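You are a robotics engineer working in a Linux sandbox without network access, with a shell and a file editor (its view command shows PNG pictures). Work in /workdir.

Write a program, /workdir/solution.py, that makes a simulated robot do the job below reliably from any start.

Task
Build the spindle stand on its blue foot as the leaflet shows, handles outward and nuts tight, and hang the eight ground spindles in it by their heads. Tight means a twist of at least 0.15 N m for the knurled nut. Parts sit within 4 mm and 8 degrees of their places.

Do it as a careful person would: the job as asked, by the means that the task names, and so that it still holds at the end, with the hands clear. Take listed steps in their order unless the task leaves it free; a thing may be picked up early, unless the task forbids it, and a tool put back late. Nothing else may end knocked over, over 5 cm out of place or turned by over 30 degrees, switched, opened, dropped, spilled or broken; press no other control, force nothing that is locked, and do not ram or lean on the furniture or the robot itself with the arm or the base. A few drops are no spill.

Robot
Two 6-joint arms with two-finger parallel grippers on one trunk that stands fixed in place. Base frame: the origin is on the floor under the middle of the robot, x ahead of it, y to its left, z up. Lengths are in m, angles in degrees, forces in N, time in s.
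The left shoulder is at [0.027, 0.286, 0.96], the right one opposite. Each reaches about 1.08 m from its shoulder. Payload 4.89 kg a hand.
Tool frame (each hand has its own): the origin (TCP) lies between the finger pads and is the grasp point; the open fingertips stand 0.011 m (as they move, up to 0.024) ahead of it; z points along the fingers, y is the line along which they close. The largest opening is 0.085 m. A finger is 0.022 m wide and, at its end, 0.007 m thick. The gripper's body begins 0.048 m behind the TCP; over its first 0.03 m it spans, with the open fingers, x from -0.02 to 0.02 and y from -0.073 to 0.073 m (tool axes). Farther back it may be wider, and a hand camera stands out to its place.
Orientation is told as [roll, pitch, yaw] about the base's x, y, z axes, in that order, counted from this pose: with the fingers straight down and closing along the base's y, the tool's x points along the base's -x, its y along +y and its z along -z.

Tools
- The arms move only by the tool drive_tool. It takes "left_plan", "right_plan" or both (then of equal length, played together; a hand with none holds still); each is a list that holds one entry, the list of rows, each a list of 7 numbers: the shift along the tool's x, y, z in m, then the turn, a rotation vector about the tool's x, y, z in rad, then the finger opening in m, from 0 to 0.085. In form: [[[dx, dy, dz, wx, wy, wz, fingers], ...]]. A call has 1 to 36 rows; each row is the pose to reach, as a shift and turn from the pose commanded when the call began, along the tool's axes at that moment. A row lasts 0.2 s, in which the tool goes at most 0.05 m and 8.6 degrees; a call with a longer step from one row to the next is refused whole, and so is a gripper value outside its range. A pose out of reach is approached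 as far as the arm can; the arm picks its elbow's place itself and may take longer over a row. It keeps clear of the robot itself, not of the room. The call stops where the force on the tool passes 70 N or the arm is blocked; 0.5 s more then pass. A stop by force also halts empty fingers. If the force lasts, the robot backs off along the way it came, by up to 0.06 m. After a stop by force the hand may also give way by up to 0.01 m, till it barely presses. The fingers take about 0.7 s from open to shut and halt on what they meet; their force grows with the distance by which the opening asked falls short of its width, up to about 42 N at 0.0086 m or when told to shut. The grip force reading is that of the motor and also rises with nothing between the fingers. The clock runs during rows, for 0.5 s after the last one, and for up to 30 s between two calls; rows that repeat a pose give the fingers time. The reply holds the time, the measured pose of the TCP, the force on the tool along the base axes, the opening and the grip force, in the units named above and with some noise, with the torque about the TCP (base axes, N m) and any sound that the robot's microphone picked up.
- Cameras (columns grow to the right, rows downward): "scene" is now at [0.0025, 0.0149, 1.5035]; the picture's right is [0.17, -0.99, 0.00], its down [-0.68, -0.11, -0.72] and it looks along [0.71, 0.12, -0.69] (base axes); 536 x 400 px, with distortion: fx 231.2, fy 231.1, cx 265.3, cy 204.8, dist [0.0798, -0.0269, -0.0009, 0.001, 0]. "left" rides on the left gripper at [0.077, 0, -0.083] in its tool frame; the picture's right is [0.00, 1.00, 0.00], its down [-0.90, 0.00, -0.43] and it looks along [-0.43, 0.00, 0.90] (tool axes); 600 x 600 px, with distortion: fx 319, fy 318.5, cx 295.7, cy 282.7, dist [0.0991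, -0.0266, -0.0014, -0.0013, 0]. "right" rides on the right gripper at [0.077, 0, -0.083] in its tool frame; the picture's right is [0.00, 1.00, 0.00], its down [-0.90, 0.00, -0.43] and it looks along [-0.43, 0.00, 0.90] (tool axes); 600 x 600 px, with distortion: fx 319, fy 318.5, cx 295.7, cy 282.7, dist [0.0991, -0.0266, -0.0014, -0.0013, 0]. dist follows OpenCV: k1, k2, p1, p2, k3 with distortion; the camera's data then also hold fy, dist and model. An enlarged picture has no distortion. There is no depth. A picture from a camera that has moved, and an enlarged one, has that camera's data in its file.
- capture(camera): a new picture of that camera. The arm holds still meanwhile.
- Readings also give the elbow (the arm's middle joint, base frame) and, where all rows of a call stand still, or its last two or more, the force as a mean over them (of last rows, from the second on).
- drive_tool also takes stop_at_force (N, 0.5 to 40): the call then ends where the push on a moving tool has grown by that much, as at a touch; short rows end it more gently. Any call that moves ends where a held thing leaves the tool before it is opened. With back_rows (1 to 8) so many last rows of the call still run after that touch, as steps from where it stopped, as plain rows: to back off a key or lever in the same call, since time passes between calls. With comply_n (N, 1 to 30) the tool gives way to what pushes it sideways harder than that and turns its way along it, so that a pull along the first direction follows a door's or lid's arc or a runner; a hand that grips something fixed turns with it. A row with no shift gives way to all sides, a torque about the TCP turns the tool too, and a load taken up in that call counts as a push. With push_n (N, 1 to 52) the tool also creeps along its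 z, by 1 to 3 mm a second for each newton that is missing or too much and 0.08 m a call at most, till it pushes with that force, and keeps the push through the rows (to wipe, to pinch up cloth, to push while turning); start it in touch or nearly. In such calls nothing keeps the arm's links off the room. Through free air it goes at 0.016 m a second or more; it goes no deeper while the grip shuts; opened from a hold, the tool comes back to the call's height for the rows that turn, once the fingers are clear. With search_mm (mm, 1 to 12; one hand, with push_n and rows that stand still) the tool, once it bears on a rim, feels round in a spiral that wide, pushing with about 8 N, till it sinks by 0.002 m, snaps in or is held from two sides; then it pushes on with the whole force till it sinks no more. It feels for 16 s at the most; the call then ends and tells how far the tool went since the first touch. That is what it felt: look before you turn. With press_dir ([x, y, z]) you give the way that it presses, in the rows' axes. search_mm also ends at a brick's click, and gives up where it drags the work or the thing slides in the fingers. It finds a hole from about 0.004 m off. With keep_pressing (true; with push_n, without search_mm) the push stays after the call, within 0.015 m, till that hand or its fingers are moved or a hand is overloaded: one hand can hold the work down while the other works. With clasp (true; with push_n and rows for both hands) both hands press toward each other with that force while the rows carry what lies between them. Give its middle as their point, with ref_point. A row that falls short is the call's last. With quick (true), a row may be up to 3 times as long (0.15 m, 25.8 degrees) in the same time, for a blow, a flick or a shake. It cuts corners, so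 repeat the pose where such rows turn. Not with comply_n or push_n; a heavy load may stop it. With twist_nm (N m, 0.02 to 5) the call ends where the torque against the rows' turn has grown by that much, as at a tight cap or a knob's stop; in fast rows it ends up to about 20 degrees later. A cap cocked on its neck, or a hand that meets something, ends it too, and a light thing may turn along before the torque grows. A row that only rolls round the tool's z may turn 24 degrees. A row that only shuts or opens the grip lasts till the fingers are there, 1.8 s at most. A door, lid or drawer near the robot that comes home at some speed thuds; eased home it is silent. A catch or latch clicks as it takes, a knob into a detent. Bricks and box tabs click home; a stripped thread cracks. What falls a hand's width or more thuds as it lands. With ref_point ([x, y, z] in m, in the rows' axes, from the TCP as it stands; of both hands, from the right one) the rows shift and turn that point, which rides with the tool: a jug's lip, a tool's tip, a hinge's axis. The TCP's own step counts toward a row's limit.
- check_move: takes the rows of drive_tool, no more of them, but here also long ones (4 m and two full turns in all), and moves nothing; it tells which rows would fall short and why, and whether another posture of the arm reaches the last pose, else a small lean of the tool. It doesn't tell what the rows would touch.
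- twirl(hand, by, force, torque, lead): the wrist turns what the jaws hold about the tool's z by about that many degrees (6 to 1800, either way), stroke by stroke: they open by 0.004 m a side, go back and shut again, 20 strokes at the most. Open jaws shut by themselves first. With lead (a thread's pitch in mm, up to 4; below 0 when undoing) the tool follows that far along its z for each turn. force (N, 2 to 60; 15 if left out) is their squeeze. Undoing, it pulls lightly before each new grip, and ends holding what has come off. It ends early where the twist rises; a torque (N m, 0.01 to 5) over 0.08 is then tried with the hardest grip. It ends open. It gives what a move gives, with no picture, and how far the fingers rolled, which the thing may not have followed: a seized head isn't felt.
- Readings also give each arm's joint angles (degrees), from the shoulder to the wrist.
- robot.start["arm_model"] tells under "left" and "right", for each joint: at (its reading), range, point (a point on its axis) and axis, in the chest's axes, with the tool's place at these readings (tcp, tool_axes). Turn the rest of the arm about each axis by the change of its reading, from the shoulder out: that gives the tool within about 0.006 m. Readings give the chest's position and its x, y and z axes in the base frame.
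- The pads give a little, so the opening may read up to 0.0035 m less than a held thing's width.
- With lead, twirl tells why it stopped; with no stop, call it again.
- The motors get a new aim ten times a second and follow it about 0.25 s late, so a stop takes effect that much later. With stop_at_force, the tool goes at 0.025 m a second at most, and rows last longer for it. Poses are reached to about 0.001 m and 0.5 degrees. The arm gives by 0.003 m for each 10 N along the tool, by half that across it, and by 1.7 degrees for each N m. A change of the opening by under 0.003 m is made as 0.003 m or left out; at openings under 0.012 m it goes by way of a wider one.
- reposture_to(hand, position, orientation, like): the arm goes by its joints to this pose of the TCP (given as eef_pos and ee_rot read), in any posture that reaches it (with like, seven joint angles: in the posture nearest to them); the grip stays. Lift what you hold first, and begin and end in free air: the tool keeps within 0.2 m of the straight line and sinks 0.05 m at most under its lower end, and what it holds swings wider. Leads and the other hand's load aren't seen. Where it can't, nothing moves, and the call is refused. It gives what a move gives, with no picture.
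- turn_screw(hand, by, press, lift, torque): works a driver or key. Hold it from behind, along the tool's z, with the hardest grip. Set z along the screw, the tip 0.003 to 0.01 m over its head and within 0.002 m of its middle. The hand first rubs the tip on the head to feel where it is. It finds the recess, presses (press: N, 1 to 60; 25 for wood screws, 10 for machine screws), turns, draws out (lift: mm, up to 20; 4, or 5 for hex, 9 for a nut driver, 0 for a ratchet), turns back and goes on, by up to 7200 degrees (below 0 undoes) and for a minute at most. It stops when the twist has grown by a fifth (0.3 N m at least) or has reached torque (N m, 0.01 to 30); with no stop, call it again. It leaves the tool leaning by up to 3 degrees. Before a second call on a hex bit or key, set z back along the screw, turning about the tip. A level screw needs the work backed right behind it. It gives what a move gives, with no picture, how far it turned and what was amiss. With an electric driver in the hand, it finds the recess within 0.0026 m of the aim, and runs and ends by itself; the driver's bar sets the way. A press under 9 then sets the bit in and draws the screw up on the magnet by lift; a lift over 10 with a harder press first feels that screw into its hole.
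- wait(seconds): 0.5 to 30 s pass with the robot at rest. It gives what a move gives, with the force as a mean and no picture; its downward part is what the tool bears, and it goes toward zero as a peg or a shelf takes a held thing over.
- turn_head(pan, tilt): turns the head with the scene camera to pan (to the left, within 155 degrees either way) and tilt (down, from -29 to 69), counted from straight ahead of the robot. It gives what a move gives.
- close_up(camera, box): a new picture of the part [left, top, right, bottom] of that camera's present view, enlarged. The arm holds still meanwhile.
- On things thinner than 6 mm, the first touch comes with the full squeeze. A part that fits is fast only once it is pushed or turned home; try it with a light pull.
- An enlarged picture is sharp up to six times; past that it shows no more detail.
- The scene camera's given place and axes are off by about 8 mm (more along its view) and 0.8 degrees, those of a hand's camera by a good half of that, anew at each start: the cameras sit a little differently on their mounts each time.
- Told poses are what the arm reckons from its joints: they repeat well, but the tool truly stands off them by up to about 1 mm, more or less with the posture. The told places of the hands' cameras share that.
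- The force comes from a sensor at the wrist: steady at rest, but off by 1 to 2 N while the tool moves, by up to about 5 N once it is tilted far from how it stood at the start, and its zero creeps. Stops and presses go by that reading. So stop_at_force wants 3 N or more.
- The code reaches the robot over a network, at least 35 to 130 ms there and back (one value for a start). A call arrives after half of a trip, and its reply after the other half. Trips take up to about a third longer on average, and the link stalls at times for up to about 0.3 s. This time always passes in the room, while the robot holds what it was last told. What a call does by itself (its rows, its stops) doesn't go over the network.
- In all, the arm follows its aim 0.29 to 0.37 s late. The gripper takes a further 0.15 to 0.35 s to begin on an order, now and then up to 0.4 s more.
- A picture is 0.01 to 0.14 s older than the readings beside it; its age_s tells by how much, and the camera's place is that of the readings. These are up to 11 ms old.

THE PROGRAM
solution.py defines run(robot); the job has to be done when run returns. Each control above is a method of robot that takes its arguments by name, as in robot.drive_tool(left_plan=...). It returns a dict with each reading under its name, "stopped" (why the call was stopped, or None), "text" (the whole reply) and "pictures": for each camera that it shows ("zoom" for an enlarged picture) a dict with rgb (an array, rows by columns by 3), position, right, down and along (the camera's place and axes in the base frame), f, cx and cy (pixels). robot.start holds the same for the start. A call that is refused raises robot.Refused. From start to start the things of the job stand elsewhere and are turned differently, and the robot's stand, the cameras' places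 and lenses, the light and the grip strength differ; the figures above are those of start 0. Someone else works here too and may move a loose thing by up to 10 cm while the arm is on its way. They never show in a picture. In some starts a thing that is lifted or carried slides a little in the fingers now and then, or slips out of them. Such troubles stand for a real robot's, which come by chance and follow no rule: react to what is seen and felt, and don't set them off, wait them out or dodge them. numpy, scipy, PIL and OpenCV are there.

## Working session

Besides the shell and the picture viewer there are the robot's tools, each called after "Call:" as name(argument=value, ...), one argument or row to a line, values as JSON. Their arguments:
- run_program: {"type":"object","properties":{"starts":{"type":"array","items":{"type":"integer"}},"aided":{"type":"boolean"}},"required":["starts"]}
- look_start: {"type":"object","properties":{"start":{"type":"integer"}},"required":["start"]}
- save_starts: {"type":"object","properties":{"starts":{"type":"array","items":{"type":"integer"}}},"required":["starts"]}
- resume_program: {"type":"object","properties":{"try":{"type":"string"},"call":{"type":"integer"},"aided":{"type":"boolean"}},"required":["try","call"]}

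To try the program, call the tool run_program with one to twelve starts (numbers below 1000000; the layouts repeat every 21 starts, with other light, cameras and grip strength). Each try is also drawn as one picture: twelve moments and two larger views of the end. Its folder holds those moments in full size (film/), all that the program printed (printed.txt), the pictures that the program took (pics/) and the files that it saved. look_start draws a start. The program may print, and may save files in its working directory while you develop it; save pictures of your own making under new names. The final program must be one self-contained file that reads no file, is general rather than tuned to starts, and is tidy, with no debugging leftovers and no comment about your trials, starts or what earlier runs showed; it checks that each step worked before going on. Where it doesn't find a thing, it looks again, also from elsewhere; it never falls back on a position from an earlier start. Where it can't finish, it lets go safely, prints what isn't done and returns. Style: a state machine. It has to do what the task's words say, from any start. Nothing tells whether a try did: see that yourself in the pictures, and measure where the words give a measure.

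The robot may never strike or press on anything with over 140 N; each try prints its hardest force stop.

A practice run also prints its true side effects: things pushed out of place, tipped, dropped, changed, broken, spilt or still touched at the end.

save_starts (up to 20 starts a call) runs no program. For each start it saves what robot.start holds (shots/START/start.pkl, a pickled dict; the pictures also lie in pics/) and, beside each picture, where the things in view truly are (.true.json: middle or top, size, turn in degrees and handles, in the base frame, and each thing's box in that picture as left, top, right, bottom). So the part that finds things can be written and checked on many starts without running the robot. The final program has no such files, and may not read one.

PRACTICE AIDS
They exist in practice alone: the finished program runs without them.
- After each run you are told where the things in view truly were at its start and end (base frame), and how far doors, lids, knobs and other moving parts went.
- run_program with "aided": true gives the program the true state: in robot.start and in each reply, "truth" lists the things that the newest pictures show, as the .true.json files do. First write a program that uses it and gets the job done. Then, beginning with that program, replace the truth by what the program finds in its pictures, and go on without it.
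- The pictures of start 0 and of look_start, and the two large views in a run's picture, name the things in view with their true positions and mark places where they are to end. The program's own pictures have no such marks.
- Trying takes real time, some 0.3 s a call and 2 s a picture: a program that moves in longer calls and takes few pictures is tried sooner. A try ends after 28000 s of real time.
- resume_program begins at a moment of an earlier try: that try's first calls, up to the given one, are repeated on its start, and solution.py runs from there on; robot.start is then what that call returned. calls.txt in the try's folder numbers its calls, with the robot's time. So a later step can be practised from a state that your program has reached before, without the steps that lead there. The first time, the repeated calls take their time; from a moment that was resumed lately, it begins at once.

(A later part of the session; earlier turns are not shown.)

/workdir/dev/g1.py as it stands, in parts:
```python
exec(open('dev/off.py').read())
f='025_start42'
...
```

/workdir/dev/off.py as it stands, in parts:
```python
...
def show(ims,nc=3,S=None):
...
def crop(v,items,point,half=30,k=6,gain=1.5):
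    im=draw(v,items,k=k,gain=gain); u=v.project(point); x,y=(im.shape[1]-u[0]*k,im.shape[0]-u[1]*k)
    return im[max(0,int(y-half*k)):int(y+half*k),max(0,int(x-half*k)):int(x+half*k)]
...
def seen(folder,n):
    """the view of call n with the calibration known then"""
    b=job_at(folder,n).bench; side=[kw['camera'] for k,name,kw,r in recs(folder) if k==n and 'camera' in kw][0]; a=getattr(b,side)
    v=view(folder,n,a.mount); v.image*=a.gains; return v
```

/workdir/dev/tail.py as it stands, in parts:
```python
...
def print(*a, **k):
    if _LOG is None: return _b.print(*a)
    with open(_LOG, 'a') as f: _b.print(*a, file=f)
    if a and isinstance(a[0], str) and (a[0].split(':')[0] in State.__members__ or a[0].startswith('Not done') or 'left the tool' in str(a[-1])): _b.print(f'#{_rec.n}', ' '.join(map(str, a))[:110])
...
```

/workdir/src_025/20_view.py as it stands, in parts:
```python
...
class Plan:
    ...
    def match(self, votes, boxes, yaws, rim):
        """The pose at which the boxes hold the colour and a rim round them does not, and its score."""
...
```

```bash
cd /workdir && cat > dev/drops.py <<'E'
import re,ast,glob
def drops(run='028'):
    out=[]
    for f in sorted(glob.glob(f'/workdir/runs/{run}_start*/log.txt')):
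        folder=f.split('/')[-2]; wide=[]; cur=None; inj=None
        for l in open(f):
            m=re.match(r'#(\d+) (.*)',l)
            if not m: continue
            n,t=int(m[1]),m[2]
            if t.startswith('ARMED'): inj=None
            elif t.startswith('INJECTED'): inj=t[9:]
            elif t.startswith('SURVEY'): wide=[]; kind=t.split()[1]
            elif t.startswith('  wide'): wide.append(n)
            elif t.startswith('DROPPED'): cur=dict(folder=folder,kind=kind,wide=list(wide),close=[],truth=ast.literal_eval(t[8:]),inj=inj); out.append(cur)
            elif t.startswith('  close'): cur['close'].append(n)
    return out
E
python3 - <<'E'
exec(open('/workdir/dev/drops.py').read())
for i,d in enumerate(drops()):
    t=d['truth']; print(i,d['folder'][4:],d['kind'],d['inj'],t['centre'],t['yaw'],t['tilt'],t['foot_top_z'],d['close'])
E
```

```text
0 start1 leg left [0.7495 0.2129 0.9096] [0.753, 0.211, 0.824] 0.0 5 [0.744, 0.904] [110, 113, 116]
1 start1 leg left [ 0.7211 -0.0979  0.88  ] [0.714, -0.033, 0.773] 90.0 105 [0.747, 0.799] [154, 157, 160]
2 start1 leg left [ 0.7295 -0.0383  0.8712] [0.701, -0.006, 0.761] 161.0 86 [0.75, 0.773] [199, 202, 205]
3 start1 leg left [ 0.7295 -0.0383  0.8712] [0.63, -0.021, 0.758] 177.0 103 [0.733, 0.782] [210, 213, 216]
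4 start1 leg left [ 0.7267 -0.0823  0.8832] [0.824, -0.054, 0.769] 90.0 103 [0.744, 0.794] [256, 259, 262]
5 start1 plate left [0.7046 0.267  0.8453] [0.782, 0.275, 0.771] -83.0 9 [0.75, 0.792] [299, 302, 305]
6 start1 handle left [0.7121 0.3949 0.8505] [0.715, 0.382, 0.76] -83.0 13 [0.749, 0.771] [353, 356, 359]
7 start1 handle left [0.7082 0.1498 0.9655] [0.699, 0.135, 0.762] -114.0 13 [0.743, 0.781] [391, 394, 397]
8 start10 handle left [0.6341 0.3733 0.8702] [0.626, 0.383, 0.762] -176.0 7 [0.749, 0.776] [242, 245, 248]
9 start10 handle left [0.6341 0.3733 0.8702] [0.667, 0.354, 0.754] -82.0 0 [0.749, 0.76] [251, 254, 257]
10 start10 handle left [0.6426 0.3502 0.9195] [0.594, 0.318, 0.756] 32.0 170 [0.739, 0.772] [291, 294, 297]
11 start10 spindle right [ 0.732  -0.1153  0.8332] [0.753, -0.076, 0.768] 156.0 109 [0.737, 0.798] [340, 343, 346]
12 start10 spindle left [ 0.7077 -0.0068  0.9988] [0.753, -0.063, 0.767] 135.0 108 [0.738, 0.797] [402, 405, 408]
13 start10 spindle left [ 0.7077 -0.0068  0.9988] [0.735, -0.047, 0.753] -38.0 96 [0.737, 0.769] [411, 414, 417]
14 start10 spindle left [ 0.709  -0.0313  0.9749] [0.774, -0.053, 0.763] 112.0 104 [0.737, 0.788] [474, 477, 480]
15 start10 spindle left [ 0.709  -0.0313  0.9749] [0.693, -0.062, 0.757] 170.0 99 [0.738, 0.775] [483, 486, 489]
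16 start10 spindle left [0.6996 0.0614 1.0724] [0.694, -0.066, 0.757] 175.0 100 [0.737, 0.777] [544, 547, 550]
17 start10 spindle left [0.6996 0.0614 1.0724] [0.754, 0.004, 0.753] -70.0 96 [0.737, 0.768] [555, 558, 561]
18 start10 spindle left [ 0.7084 -0.0191  0.9875] [0.753, 0.01, 0.752] -65.0 95 [0.738, 0.766] [616, 619, 622]
19 start10 spindle left [ 0.7084 -0.0191  0.9875] [0.715, -0.034, 0.759] -15.0 86 [0.745, 0.773] [627, 630, 633]
20 start10 spindle left [0.6993 0.0499 1.0571] [0.722, -0.03, 0.759] -2.0 86 [0.747, 0.771] [689, 692, 695]
21 start10 spindle left [0.6993 0.0499 1.0571] [0.756, 0.018, 0.758] 144.0 101 [0.738, 0.779] [700, 703, 706]
22 start11 handle left [0.7735 0.8593 0.818 ] [0.857, 0.999, 0.754] -23.0 0 [0.749, 0.76] [236, 239, 242]
23 start11 handle left [0.7735 0.8593 0.818 ] [0.783, 0.868, 0.754] -72.0 0 [0.749, 0.76] [245, 248, 251]
24 start11 handle left [0.7609 0.5952 0.8187] [0.786, 0.573, 0.756] -142.0 11 [0.739, 0.773] [282, 285, 288]
25 start11 spindle None [0.793, 0.36, 0.772] -81.0 90 [0.765, 0.778] [324, 327, 330]
26 start11 spindle None [0.798, 0.328, 0.772] -81.0 90 [0.765, 0.778] [333, 336, 339]
27 start11 spindle None [0.804, 0.297, 0.772] -81.0 90 [0.765, 0.778] [342, 345, 348]
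28 start11 spindle None [0.81, 0.265, 0.772] -81.0 90 [0.766, 0.778] [351, 354, 357]
29 start11 spindle None [0.815, 0.234, 0.772] -81.0 90 [0.765, 0.778] [360, 363, 366]
30 start11 spindle None [0.82, 0.202, 0.772] -81.0 90 [0.766, 0.778] [369, 372, 375]
31 start11 spindle None [0.825, 0.17, 0.772] -81.0 90 [0.765, 0.778] [378, 381, 384]
32 start11 spindle None [0.83, 0.139, 0.772] -81.0 90 [0.765, 0.778] [387, 390, 393]
33 start2 leg left [0.7815 0.0549 0.8805] [0.793, 0.085, 0.83] -91.0 4 [0.75, 0.91] [193, 196, 199]
34 start2 plate left [0.8211 0.6013 0.8542] [0.898, 0.621, 0.775] -76.0 0 [0.772, 0.778] [234, 237, 240]
35 start2 plate None [0.915, 0.628, 0.775] -74.0 0 [0.772, 0.778] [275, 278, 281]
36 start2 handle left [0.7515 0.423  0.8588] [0.742, 1.017, 0.004] 95.0 0 [-0.001, 0.01] []
37 start2 handle left [0.7515 0.423  0.8588] [0.752, 0.422, 0.748] -89.0 0 [0.743, 0.754] [311, 314, 317]
38 start3 leg left [ 0.7169 -0.1255  0.8776] [0.718, -0.093, 0.83] -92.0 4 [0.75, 0.91] [201, 204, 207]
39 start3 plate left [0.7256 0.3155 0.8506] [0.797, 0.327, 0.776] -82.0 2 [0.771, 0.782] [244, 247, 250]
40 start3 handle left [0.7046 0.4199 0.8948] [0.702, 0.429, 0.754] 0.0 0 [0.749, 0.76] [323, 326, 329]
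41 start5 leg left [0.7667 0.0729 0.8715] [0.754, 0.134, 0.757] 90.0 98 [0.74, 0.774] [111, 114, 117]
42 start5 leg left [ 0.7641 -0.059   0.8775] [0.763, -0.144, 0.843] -90.0 26 [0.768, 0.917] [188, 191, 194]
43 start5 leg left [ 0.7641 -0.059   0.8775] [0.764, -0.175, 0.83] -90.0 4 [0.75, 0.91] [197, 200, 203]
44 start5 plate left [0.7613 0.3857 0.838 ] [0.834, 0.382, 0.776] -90.0 1 [0.772, 0.781] [266, 269, 272]
45 start5 handle left [0.6611 0.5162 0.8442] [0.648, 0.522, 0.75] -5.0 14 [0.739, 0.762] [324, 327, 330]
46 start6 plate left [0.6683 0.3107 0.9579] [0.844, 0.313, 0.792] -22.0 49 [0.74, 0.844] [216, 219, 222]
47 start6 handle left [0.678  0.4374 0.9075] [0.64, 0.433, 0.758] 31.0 9 [0.744, 0.771] [283, 286, 289]
48 start6 handle left [0.678  0.4374 0.9075] [0.627, 0.367, 0.752] 6.0 7 [0.738, 0.765] [292, 295, 298]
49 start6 handle left [0.698  0.1396 0.9655] [0.696, 0.16, 0.748] -56.0 0 [0.743, 0.754] [330, 333, 336]
50 start7 plate left [0.7268 0.2797 0.9667] [0.915, 0.339, 0.751] -62.0 177 [0.743, 0.76] [385, 388, 391]
51 start7 handle left [0.7277 0.4601 0.8582] [0.74, 0.478, 0.758] 19.0 10 [0.744, 0.773] [470, 473, 476]
52 start8 handle left [0.7157 0.6173 0.8189] [0.717, 0.656, 0.754] 82.0 0 [0.749, 0.76] [265, 268, 271]
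53 start8 spindle left [0.7646 0.2815 1.0788] [0.774, 0.311, 0.884] -2.0 90 [0.877, 0.891] [327, 330, 333]
54 start8 spindle right [ 0.8044 -0.0393  0.9192] [0.785, -0.012, 0.755] 1.0 89 [0.746, 0.765] [378, 381, 384]
55 start8 spindle right [ 0.8546 -0.0344  0.83  ] [0.865, -0.021, 0.774] 117.0 88 [0.765, 0.784] [497, 500, 503]
56 start8 spindle right [ 0.8613 -0.0588  0.829 ] [0.876, -0.059, 0.775] -80.0 85 [0.761, 0.789] [546, 549, 552]
57 start9 handle left [0.7195 0.205  0.9671] [0.731, 0.23, 0.884] -11.0 0 [0.879, 0.89] [253, 256, 259]
58 start9 handle left [0.7059 0.3087 0.9432] [0.715, 0.268, 0.756] -90.0 28 [0.739, 0.772] [288, 291, 294]
59 start9 spindle left [0.7613 0.1885 1.0791] [0.762, 0.189, 0.836] 10.0 0 [0.766, 0.906] [349, 352, 355]
60 start9 spindle left [0.7606 0.1899 1.0707] [0.85, 0.144, 0.755] 111.0 98 [0.738, 0.773] [409, 412, 415]
61 start9 spindle left [0.7605 0.1887 1.071 ] [0.968, 0.234, 0.782] -176.0 122 [0.739, 0.825] [470, 473, 476]
62 start9 spindle right [ 0.7725 -0.1236  0.9191] [0.745, -0.087, 0.755] -173.0 89 [0.746, 0.765] [520, 523, 526]
63 start9 spindle left [ 0.7849 -0.0062  0.9959] [0.78, -0.034, 0.762] -30.0 90 [0.755, 0.77] [623, 626, 629]
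```

```bash
cd /workdir && cat > dev/v1.py <<'E'
exec(open('dev/off.py').read()); exec(open('dev/drops.py').read())
D=drops(); ims=[]
for i in map(int,sys.argv[2:]):
    d=D[i]; v=seen(d['folder'],d['close'][int(sys.argv[1])]); c=np.array(d['truth']['centre'])
    im=crop(v,[],c,half=175 if d['kind']=='plate' else 135,k=2,gain=1.25).copy(); cv2.putText(im,str(i),(4,24),0,0.9,(255,255,255),2); ims.append(im)
show(ims,4,450)
E
python3 dev/v1.py 0 0 1 2 3 4 41 42 5 39 44 46 50 7 10 49 58
```

```text
(no output)
```

View /workdir/pics/m.png

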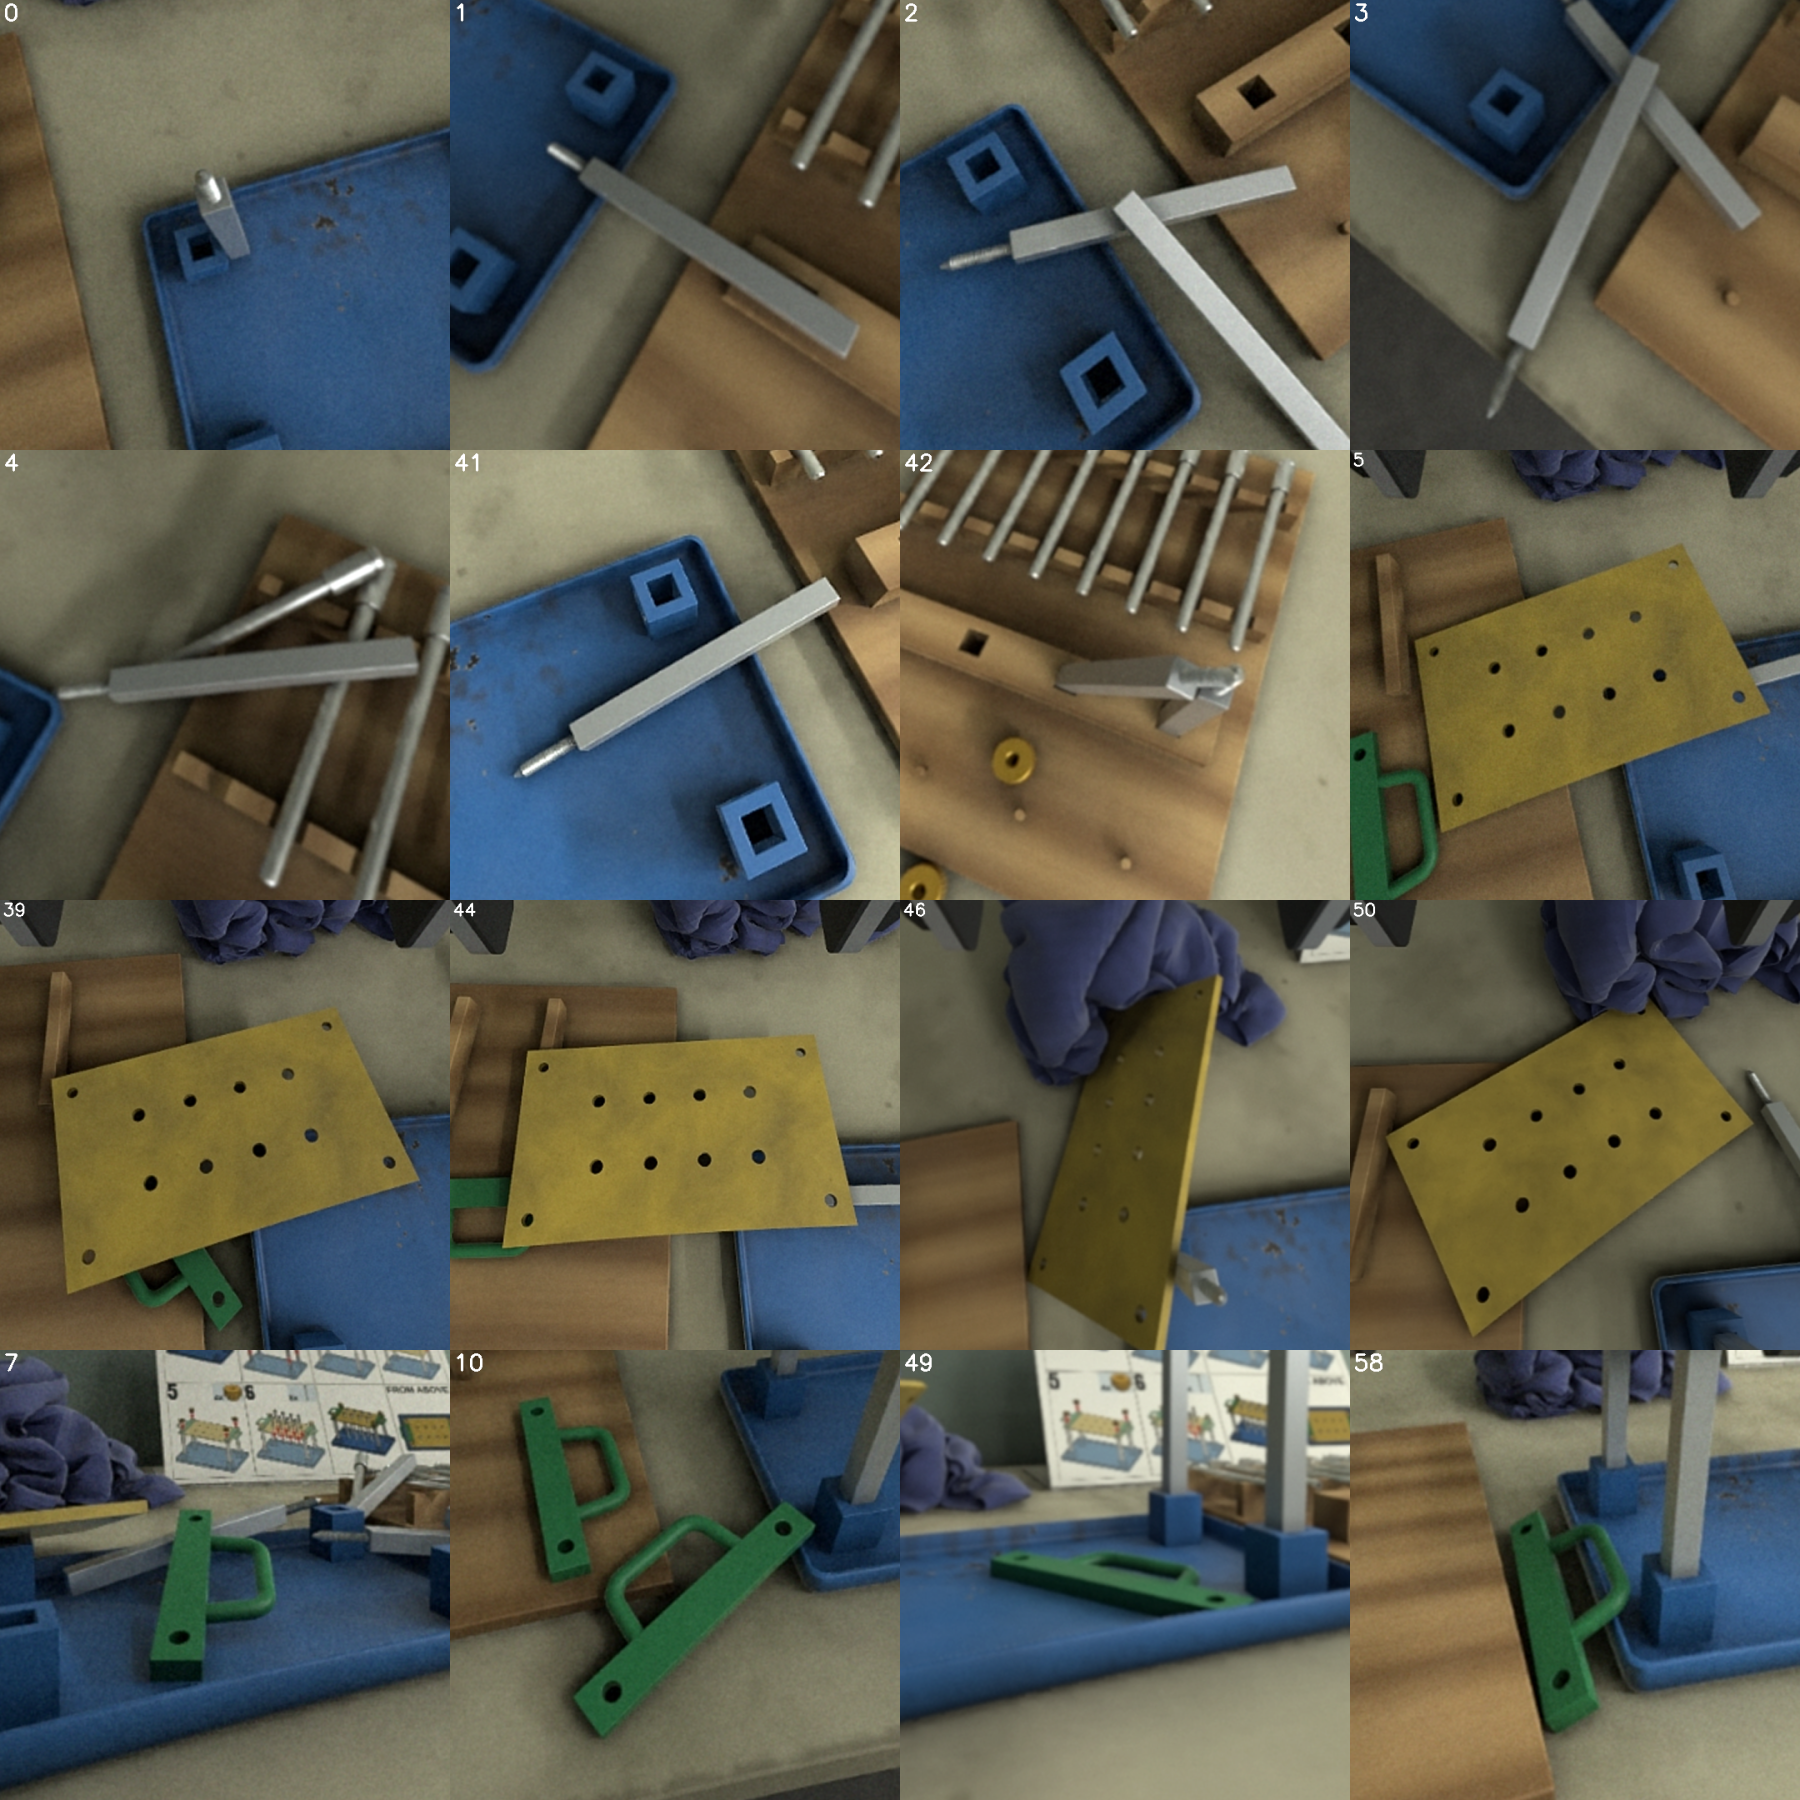

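```bash
cd /workdir && wc -l src/*.py && cat src/10_base.py src/20_view.py
```

```text
   116 src/10_base.py
   347 src/20_view.py
   263 src/30_arm.py
   160 src/40_parts.py
   321 src/50_bench.py
    44 src/55_hands.py
    97 src/60_foot.py
   149 src/62_legs.py
    95 src/64_plate.py
   118 src/66_handles.py
   387 src/68_nuts.py
   159 src/70_spindles.py
    81 src/80_review.py
   264 src/90_job.py
  2601 total
"""Builds the spindle stand on its blue foot and hangs the eight spindles in it.

A state machine (class Job) takes the leaflet's steps in order: foot, legs, plate,
handles, nuts, spindles.  Parts are found by colour and shape, and then measured by
fitting their edges in the pictures of the hand cameras, which calibrate themselves
on the foot first.  Lengths are in m, angles in degrees, unless said otherwise.
"""
from enum import Enum, auto
from itertools import product

import cv2
import numpy as np
from scipy.ndimage import gaussian_filter1d
from scipy.spatial.distance import cdist
from scipy.spatial.transform import Rotation

# ---------------------------------------------------------------- geometry

X, Y, Z = np.eye(3)
FINGERS_DOWN = np.diag([-1.0, 1.0, -1.0])


def unit(v):
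    v = np.asarray(v, float)
    return v / (np.linalg.norm(v, axis=-1, keepdims=True) + 1e-12)


def norm(v):
    return float(np.linalg.norm(v))


def rotation(vector):
    """The matrix of a rotation vector (rad)."""
    return cv2.Rodrigues(np.asarray(vector, float))[0]


def rotation_vector(matrix):
    return Rotation.from_matrix(matrix).as_rotvec()


def about(axis, angle):
    return rotation(unit(axis) * np.radians(angle))


def swing(a, b):
    """The rotation vector that takes direction a to direction b by the shortest way."""
    cross = np.cross(unit(a), unit(b))
    return unit(cross) * np.arctan2(norm(cross), unit(a) @ unit(b))


def angle_between(a, b):
    return np.degrees(norm(swing(a, b)))


def heading(v):
    return np.degrees(np.arctan2(v[1], v[0]))


def wrap(angle, period=360.0):
    return (angle + period / 2) % period - period / 2


def level(v):
    return np.array([v[0], v[1], 0.0])


def at_height(p, z):
    return np.array([p[0], p[1], z])


def tool_axes(head=0.0, lean=0.0, roll=0.0):
    """Fingers down, leant forward by `lean`, turned to `head`, rolled about themselves."""
    return about(Z, head) @ about(Y, -lean) @ FINGERS_DOWN @ about(Z, roll)


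class Pose:
    """A place and axes."""

    def __init__(self, p, R=None):
        self.p = np.array(p, float)
        self.R = np.eye(3) if R is None else np.array(R, float)

    def __call__(self, points):
        return np.asarray(points, float) @ self.R.T + self.p

    def __matmul__(self, other):
        return Pose(self(other.p), self.R @ other.R)

    def inverse(self):
        return Pose(-self.R.T @ self.p, self.R.T)

    def shifted(self, shift):
        return Pose(self.p + shift, self.R)

    def turned(self, vector, centre=None):
        centre = self.p if centre is None else centre
        turn = rotation(vector)
        return Pose(centre + turn @ (self.p - centre), turn @ self.R)

    @property
    def yaw(self):
        return heading(self.R[:, 0])

    @property
    def tilt(self):
        return angle_between(self.R[:, 2], Z)


def turn_between(a, b):
    """The angle by which two poses differ."""
    return np.degrees(np.arccos(np.clip(((a.R * b.R).sum() - 1) / 2, -1, 1)))


class Setback(Exception):
    """A step did not work; the state machine looks again and retries."""


# ---------------------------------------------------------------- pictures


class View:
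    """A picture with its camera's geometry; `mount` corrects its told pose and `gains` its colours."""

    def __init__(self, picture, mount=np.zeros(6), gains=1.0, tool=None, width=None):
        self.image = (picture["rgb"] * gains).astype(np.float32)
        axes = np.column_stack([picture[name] for name in ("right", "down", "along")])
        self.told = Pose(picture["position"], Rotation.from_matrix(axes).as_matrix())
        self.f, self.fy = picture["f"], picture.get("fy", picture["f"])
        self.cx, self.cy = picture["cx"], picture["cy"]
        self.dist = np.array(picture.get("dist", np.zeros(5)), float)
        self.tool, self.width = tool, width
        self.correct(mount)
        self.clear = np.ones(self.image.shape[:2], np.uint8)
        for piece in gripper_pieces(width) if tool else []:
            self.hide(tool(piece))

    def correct(self, mount, shift=0.0):
        self.pose = (self.told @ Pose(mount[:3], rotation(mount[3:]))).shifted(shift)

    def project(self, points):
        d = (np.asarray(points) - self.pose.p) @ self.pose.R
        depth = np.maximum(d[..., 2], 1e-3)
        x, y = d[..., 0] / depth, d[..., 1] / depth
        k1, k2, p1, p2, k3 = self.dist
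        r = np.minimum(x * x + y * y, 2.0)
        gain = 1 + r * (k1 + r * (k2 + r * k3))
        return np.stack([self.cx + self.f * (x * gain + 2 * p1 * x * y + p2 * (r + 2 * x * x)),
                         self.cy + self.fy * (y * gain + p1 * (r + 2 * y * y) + 2 * p2 * x * y)], -1)

    def ray(self, pixel):
        matrix = np.array([[self.f, 0, self.cx], [0, self.fy, self.cy], [0, 0, 1]])
        flat = cv2.undistortPointsIter(np.array(pixel, float).reshape(-1, 1, 2), matrix, self.dist,
                                       None, None, (3, 30, 1e-9)).reshape(-1, 2)
        return (np.c_[flat, np.ones(len(flat))] @ self.pose.R.T).reshape(np.shape(pixel)[:-1] + (3,))

    def at_height(self, pixel, z):
        ray = self.ray(pixel)
        return self.pose.p + ray * (z - self.pose.p[2]) / ray[..., 2:]

    def pixels_per_metre(self, point):
        return self.f / max((point - self.pose.p) @ self.pose.R[:, 2], 0.03)

    def hide(self, points):
        """Leave out the part of the picture that the convex body with these corners covers."""
        pixels = np.clip(self.project(points), -2e4, 2e4).astype(np.int32)
        cv2.fillConvexPoly(self.clear, cv2.convexHull(pixels), 0)

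    def shows(self, pixels):
        return sample(self.clear, pixels, cv2.INTER_NEAREST) > 0

    def smooth(self, sigma):
        return cv2.GaussianBlur(self.image, (0, 0), max(float(sigma), 0.6))


def gripper_pieces(width):
    """Corner points of convex pieces that enclose the gripper, in the tool's frame."""
    lead, half = fingertip_lead(width), width / 2

    def slab(outline, depth):
        return np.array([[x, y, z] for y, z in outline for x in (-depth, depth)])

    pieces = [slab([(y, z) for y in (-0.043, 0.043) for z in (-0.06, -0.085)], 0.033)]
    for side in (np.array([1, 1, 1]), np.array([1, -1, 1])):
        pad = [(half - 0.0003, lead + 0.001), (half + 0.009, lead + 0.001),
               (half - 0.0003, lead - 0.039), (half + 0.012, lead - 0.039)]
        back = [(half + 0.004, lead - 0.025), (half + 0.016, lead - 0.025), (half + 0.004, lead - 0.05),
                (half + 0.033, lead - 0.046), (half + 0.031, lead - 0.058)]
        link = [(half + 0.001, lead - 0.039), (half + 0.014, lead - 0.037), (0.005, -0.07), (0.02, -0.08)]
        knuckle = [(half + 0.03, lead - 0.044), (half + 0.01, lead - 0.05), (0.069, -0.07), (0.03, -0.085)]
        pieces += [slab(outline, depth) * side for outline, depth in
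                   ((pad, 0.012), (back, 0.012), (link, 0.021), (knuckle, 0.012))]
    return pieces


def sample(image, pixels, how=cv2.INTER_LINEAR):
    """The image's values at an array of pixels; 0 outside."""
    flat = np.reshape(pixels, (-1, 2)).astype(np.float32)
    padded = np.vstack([flat, np.zeros((-len(flat) % 1024, 2), np.float32)]).reshape(-1, 1024, 2)
    values = cv2.remap(image, padded, None, how, borderMode=cv2.BORDER_CONSTANT)
    return values.reshape((-1,) + image.shape[2:])[:len(flat)].reshape(np.shape(pixels)[:-1] + image.shape[2:])


# ---------------------------------------------------------------- fitting edges


class Edges:
    """Points on a part's edges, each with the edge's direction and a direction across it.

    `sign` is 1 where the picture grows brighter in the across direction, 0 where any change counts.
    """

    def __init__(self, points, along, across, sign=0):
        self.points = np.reshape(points, (-1, 3))
        self.along = np.broadcast_to(along, self.points.shape)
        self.across = np.broadcast_to(across, self.points.shape)
        self.sign = np.broadcast_to(sign, len(self.points))

    def __getitem__(self, keep):
        return Edges(self.points[keep], self.along[keep], self.across[keep], self.sign[keep])

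    def placed(self, pose):
        return Edges(pose(self.points), self.along @ pose.R.T, self.across @ pose.R.T, self.sign)


def joined(parts):
    return Edges(*(np.concatenate([getattr(part, name) for part in parts])
                   for name in ("points", "along", "across", "sign")))


def segment(a, b, across, count, sign=0):
    a, b = np.array(a, float), np.array(b, float)
    share = (np.arange(count)[:, None] + 1.0) / (count + 1)
    return Edges(a + (b - a) * share, unit(b - a), unit(across), sign)


def rectangle(centre, half_x, half_y, count, sign=0):
    sides = [(X * half_x, Y * half_y), (-X * half_x, Y * half_y), (Y * half_y, X * half_x), (-Y * half_y, X * half_x)]
    return joined([segment(centre + out - run, centre + out + run, out, count, sign) for out, run in sides])


def circle(centre, radius, count, sign=0):
    angles = np.arange(count) * 2 * np.pi / count
    out = np.c_[np.cos(angles), np.sin(angles), np.zeros(count)]
    return Edges(centre + radius * out, np.cross(Z, out), out, sign)


def rod_outline(eye, radius, low, high, count, centre=(0, 0, 0)):
    """The two sides of a cylinder along z, as seen from `eye`."""
    towards = level(eye - centre)
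    forward = min(radius / max(norm(towards), 1e-6), 0.9)
    sides = [forward * unit(towards) + side * np.sqrt(1 - forward ** 2) * np.cross(Z, unit(towards))
             for side in (-1, 1)]
    return joined([segment(centre + radius * out + low * Z, centre + radius * out + high * Z, out, count)
                   for out in sides])


def bar_outline(eye, half, low, high, count):
    """The two outer edges of a square bar along z, as seen from `eye`."""
    corners = half * np.array([[1, 1, 0], [1, -1, 0], [-1, 1, 0], [-1, -1, 0]])
    aside = np.cross(Z, unit(level(eye)))
    bearing = unit(corners - level(eye)) @ aside
    return joined([segment(corners[k] + low * Z, corners[k] + high * Z, out, count)
                   for k, out in ((bearing.argmax(), aside), (bearing.argmin(), -aside))])


def contrast(before, after, sign, brightness):
    """The change of colour across edges, as a share of the brightness there."""
    change = (after - before) / (brightness + 12.0)
    return np.where(sign == 0, np.sqrt((change ** 2).mean(-1)), change.mean(-1) * sign)


class Trace:
    """The edges that a picture shows within `reach` of the places where a model expects them."""

    def __init__(self, view, edges, reach, choices):
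        self.view = view
        self.pixels = view.project(edges.points)
        along = unit(view.project(edges.points + 1e-4 * edges.along) - self.pixels)
        self.normal = along[:, ::-1] * [-1, 1]
        outward = view.project(edges.points + 1e-4 * edges.across) - self.pixels
        self.normal *= np.where((outward * self.normal).sum(1) < 0, -1, 1)[:, None]
        self.scale = view.pixels_per_metre(edges.points.mean(0))
        span = max(reach * self.scale, 1.5)
        step = max(0.5, span / 14)
        offsets = step * np.arange(-np.ceil(span / step) - 5, np.ceil(span / step) + 6)
        across = self.pixels[:, None] + self.normal[:, None] * offsets[:, None]
        image = view.smooth(0.6 * step)
        profile = np.mean([sample(image, across + k * max(1, step) * along[:, None]) for k in range(-2, 3)], 0)
        profile = gaussian_filter1d(profile, 1.0, axis=1)
        strength = contrast(profile[:, 2:-6], profile[:, 6:-2], edges.sign[:, None], profile.mean((1, 2), keepdims=True))
        left, middle, right = strength[:, :-2], strength[:, 1:-1], strength[:, 2:]
        peak = (middle >= left) & (middle > right) & (middle > 0.03) & view.shows(across[:, 5:-5])
        peak &= middle > 0.25 * (middle * peak).max(1, keepdims=True)
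        fine = offsets[5:-5] + step * 0.5 * (left - right) / np.minimum(left - 2 * middle + right, -1e-9)
        best = np.argsort(-middle * peak, axis=1)[:, :choices]
        self.found = np.where(np.take_along_axis(peak, best, 1), np.take_along_axis(fine, best, 1), np.inf)
        self.visible = view.shows(across[:, [3, len(offsets) // 2, -4]]).sum(1) >= 2

    def misses(self, points):
        """For each model point, the distance (m) to the nearest edge found for it; inf for none."""
        moved = ((self.view.project(points) - self.pixels) * self.normal).sum(1)
        gaps = moved[:, None] - self.found
        return gaps[np.arange(len(gaps)), np.abs(gaps).argmin(1)] / self.scale


def robust_solve(misses, x, spread):
    """Least squares that shrugs off outliers; `spread` is how far each unknown may be from 0."""
    x, free = x.copy(), np.nonzero(spread)[0]
    for _ in range(5):
        r = misses(x)
        use = np.isfinite(r)
        if use.sum() < 6:
            break
        r = r[use]
        nudges = np.eye(len(x))[free] * spread * 1e-4
        J = np.clip(np.column_stack([(misses(x + nudge)[use] - r) / 1e-4 for nudge in nudges]), -1, 1)
        sigma = max(1.5 * np.median(np.abs(r)), 5e-5)
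        weight = 1 / (1 + (r / (2 * sigma)) ** 2) ** 2 / (3 * sigma) ** 2
        curvature = J.T @ (J * weight[:, None]) + np.eye(len(free))
        x[free] -= spread[free] * np.linalg.solve(curvature, J.T @ (weight * r) + x[free] / spread[free])
    return x


def leeway(x=0.0, y=0.0, z=0.0, roll=0.0, pitch=0.0, yaw=0.0):
    """How far a pose may be off, along and about its own axes."""
    return np.r_[x, y, z, np.radians([roll, pitch, yaw])]


def displaced(pose, x):
    return pose @ Pose(x[:3], rotation(x[3:6]))


def seen_from(view, shape, pose):
    return shape(pose.inverse()(view.pose.p))


def agreement(views, shape, pose, within=0.0005):
    """The share of a shape's visible edge points that the pictures bear out."""
    hits = total = count = 0
    for view in views:
        edges = seen_from(view, shape, pose).placed(pose)
        trace = Trace(view, edges, 2 * within, 3)
        near = np.abs(trace.misses(edges.points)) < max(within, 0.7 / trace.scale)
        hits, total, count = hits + (near & trace.visible).sum(), total + trace.visible.sum(), count + len(near)
    return hits / max(total, 0.3 * count)


def refine(views, shape, pose, spread, reaches=(0.002, 0.0012, 0.0008)):
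    """Fit a shape's edges to the pictures, starting from a pose that is off by about `spread`."""
    x = np.zeros(6)
    for stage, reach in enumerate(reaches):
        now = displaced(pose, x)
        models = [seen_from(view, shape, now) for view in views]
        traces = [Trace(view, model.placed(now), reach, 3 if stage else 1) for view, model in zip(views, models)]
        x = robust_solve(lambda x: np.concatenate([trace.misses(displaced(pose, x)(model.points))
                                                   for trace, model in zip(traces, models)]), x, spread)
    return displaced(pose, x)


def scan(views, shape, pose, reach, turn=0.0, depth=0.0, step=0.0015, axes=(X, Y, Z)):
    """The best place for a shape on a grid: shifted along two of its axes, turned about the third
    and moved by up to `depth` along the first view's line of sight."""
    def grid(limit, pitch):
        return np.arange(-round(limit / pitch), round(limit / pitch) + 1) * pitch

    first, second, third = (pose.R @ axis for axis in axes)
    runs = [grid(limit, step) for limit in np.broadcast_to(reach, 2)]
    shifts = (runs[0][:, None, None] * first + runs[1][None, :, None] * second).reshape(-1, 3)
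    models = [seen_from(view, shape, pose) for view in views]
    images = [view.smooth(0.45 * step * view.pixels_per_metre(pose.p)) for view in views]
    arm = max(np.linalg.norm(np.cross(models[0].points, axes[2]), axis=1).max(), step)
    best = (-1.0, pose)
    for angle, nearer in product(grid(np.radians(turn), step / arm), grid(depth, 3 * step)):
        trial, score = pose.turned(third * angle).shifted(nearer * unit(views[0].pose.p - pose.p)), 0.0
        for view, model, image in zip(views, models, images):
            edges = model.placed(trial)
            places = edges.points + shifts[:, None]
            before, after = (view.project(places + k * 0.7 * step * edges.across) for k in (-1, 1))
            a, b = sample(image, before), sample(image, after)
            strength = np.clip(contrast(a, b, edges.sign, (a + b).mean(-1, keepdims=True) / 2), 0, 0.35)
            score = score + np.where(view.shows(before) & view.shows(after), strength, 0.04).mean(1)
        if score.max() > best[0]:
            best = (score.max(), trial.shifted(shifts[score.argmax()]))
    return best[1]


# ---------------------------------------------------------------- colours and maps


def tints(rgb):
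    """Red and blue against green (logarithms), and the brightness."""
    rgb = rgb.astype(np.float32) + 4
    return np.log(rgb[..., 0] / rgb[..., 1]), np.log(rgb[..., 2] / rgb[..., 1]), rgb.mean(-1)


def is_blue(rgb):
    red, blue, _ = tints(rgb)
    return (red < -0.25) & (blue > 0.15)


def is_green(rgb):
    red, blue, _ = tints(rgb)
    return (red < -0.3) & (blue < -0.1)


def is_yellow(rgb):
    red, blue, _ = tints(rgb)
    return (blue < -0.5) & (blue + 1.2 * red < -0.36) & (red > -0.12)


def is_brass(rgb):
    red, blue, _ = tints(rgb)
    return (blue < -0.75) & (blue + 0.8 * red < -0.55)


def is_wood(rgb):
    red, blue, _ = tints(rgb)
    return (red > 0.11) & (red - blue > 0.45) & ~is_yellow(rgb)


class Plan:
    """A square piece of a level plane, seen from above; rows run along x and columns along y."""

    def __init__(self, centre, half, cell):
        self.cell = cell
        run = np.arange(-round(half / cell), round(half / cell) + 1) * cell
        self.points = centre + run[:, None, None] * X + run[None, :, None] * Y

    def colours(self, view):
        """The colour of each cell in a picture, and whether the picture shows that cell."""
        pixels = view.project(self.points)
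        middle = self.points[len(self.points) // 2, len(self.points) // 2]
        image = view.smooth(0.3 * self.cell * view.pixels_per_metre(middle))
        ahead = (self.points - view.pose.p) @ view.pose.R[:, 2] > 0.03
        return sample(image, pixels), view.shows(pixels) & ahead

    def votes(self, views, test):
        """From 1 where the pictures show the colour to -1 where they do not; 0 where none shows."""
        total = shown = 0.0
        for view in views:
            colours, seen = self.colours(view)
            total, shown = total + seen * (2.0 * test(colours) - 1), shown + seen
        return (total / np.maximum(shown, 1)).astype(np.float32)

    def stencil(self, boxes, yaw, margin=0.0):
        """A mask of boxes (x, y, half length, half width), turned by yaw, on this plan's grid."""
        radius = max(np.hypot(abs(x) + a + margin, abs(y) + b + margin) for x, y, a, b in boxes)
        local = Plan(np.zeros(3), radius, self.cell).points @ about(Z, yaw)
        return np.any([(np.abs(local[..., 0] - x) <= a + margin) & (np.abs(local[..., 1] - y) <= b + margin)
                       for x, y, a, b in boxes], axis=0).astype(np.float32)

    def match(self, votes, boxes, yaws, rim):
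        """The pose at which the boxes hold the colour and a rim round them does not, and its score."""
        best = (-np.inf, None)
        for yaw in yaws:
            outer, inner = self.stencil(boxes, yaw, rim), self.stencil(boxes, yaw)
            inner = np.pad(inner, (len(outer) - len(inner)) // 2)
            kernel = 0.6 * inner / inner.sum() - 0.4 * (outer - inner) / (outer - inner).sum()
            score = cv2.filter2D(votes, -1, kernel, borderType=cv2.BORDER_CONSTANT)
            cell = np.unravel_index(score.argmax(), score.shape)
            if score[cell] > best[0]:
                best = (float(score[cell]), Pose(self.points[cell], about(Z, yaw)))
        return best[1], best[0]
```

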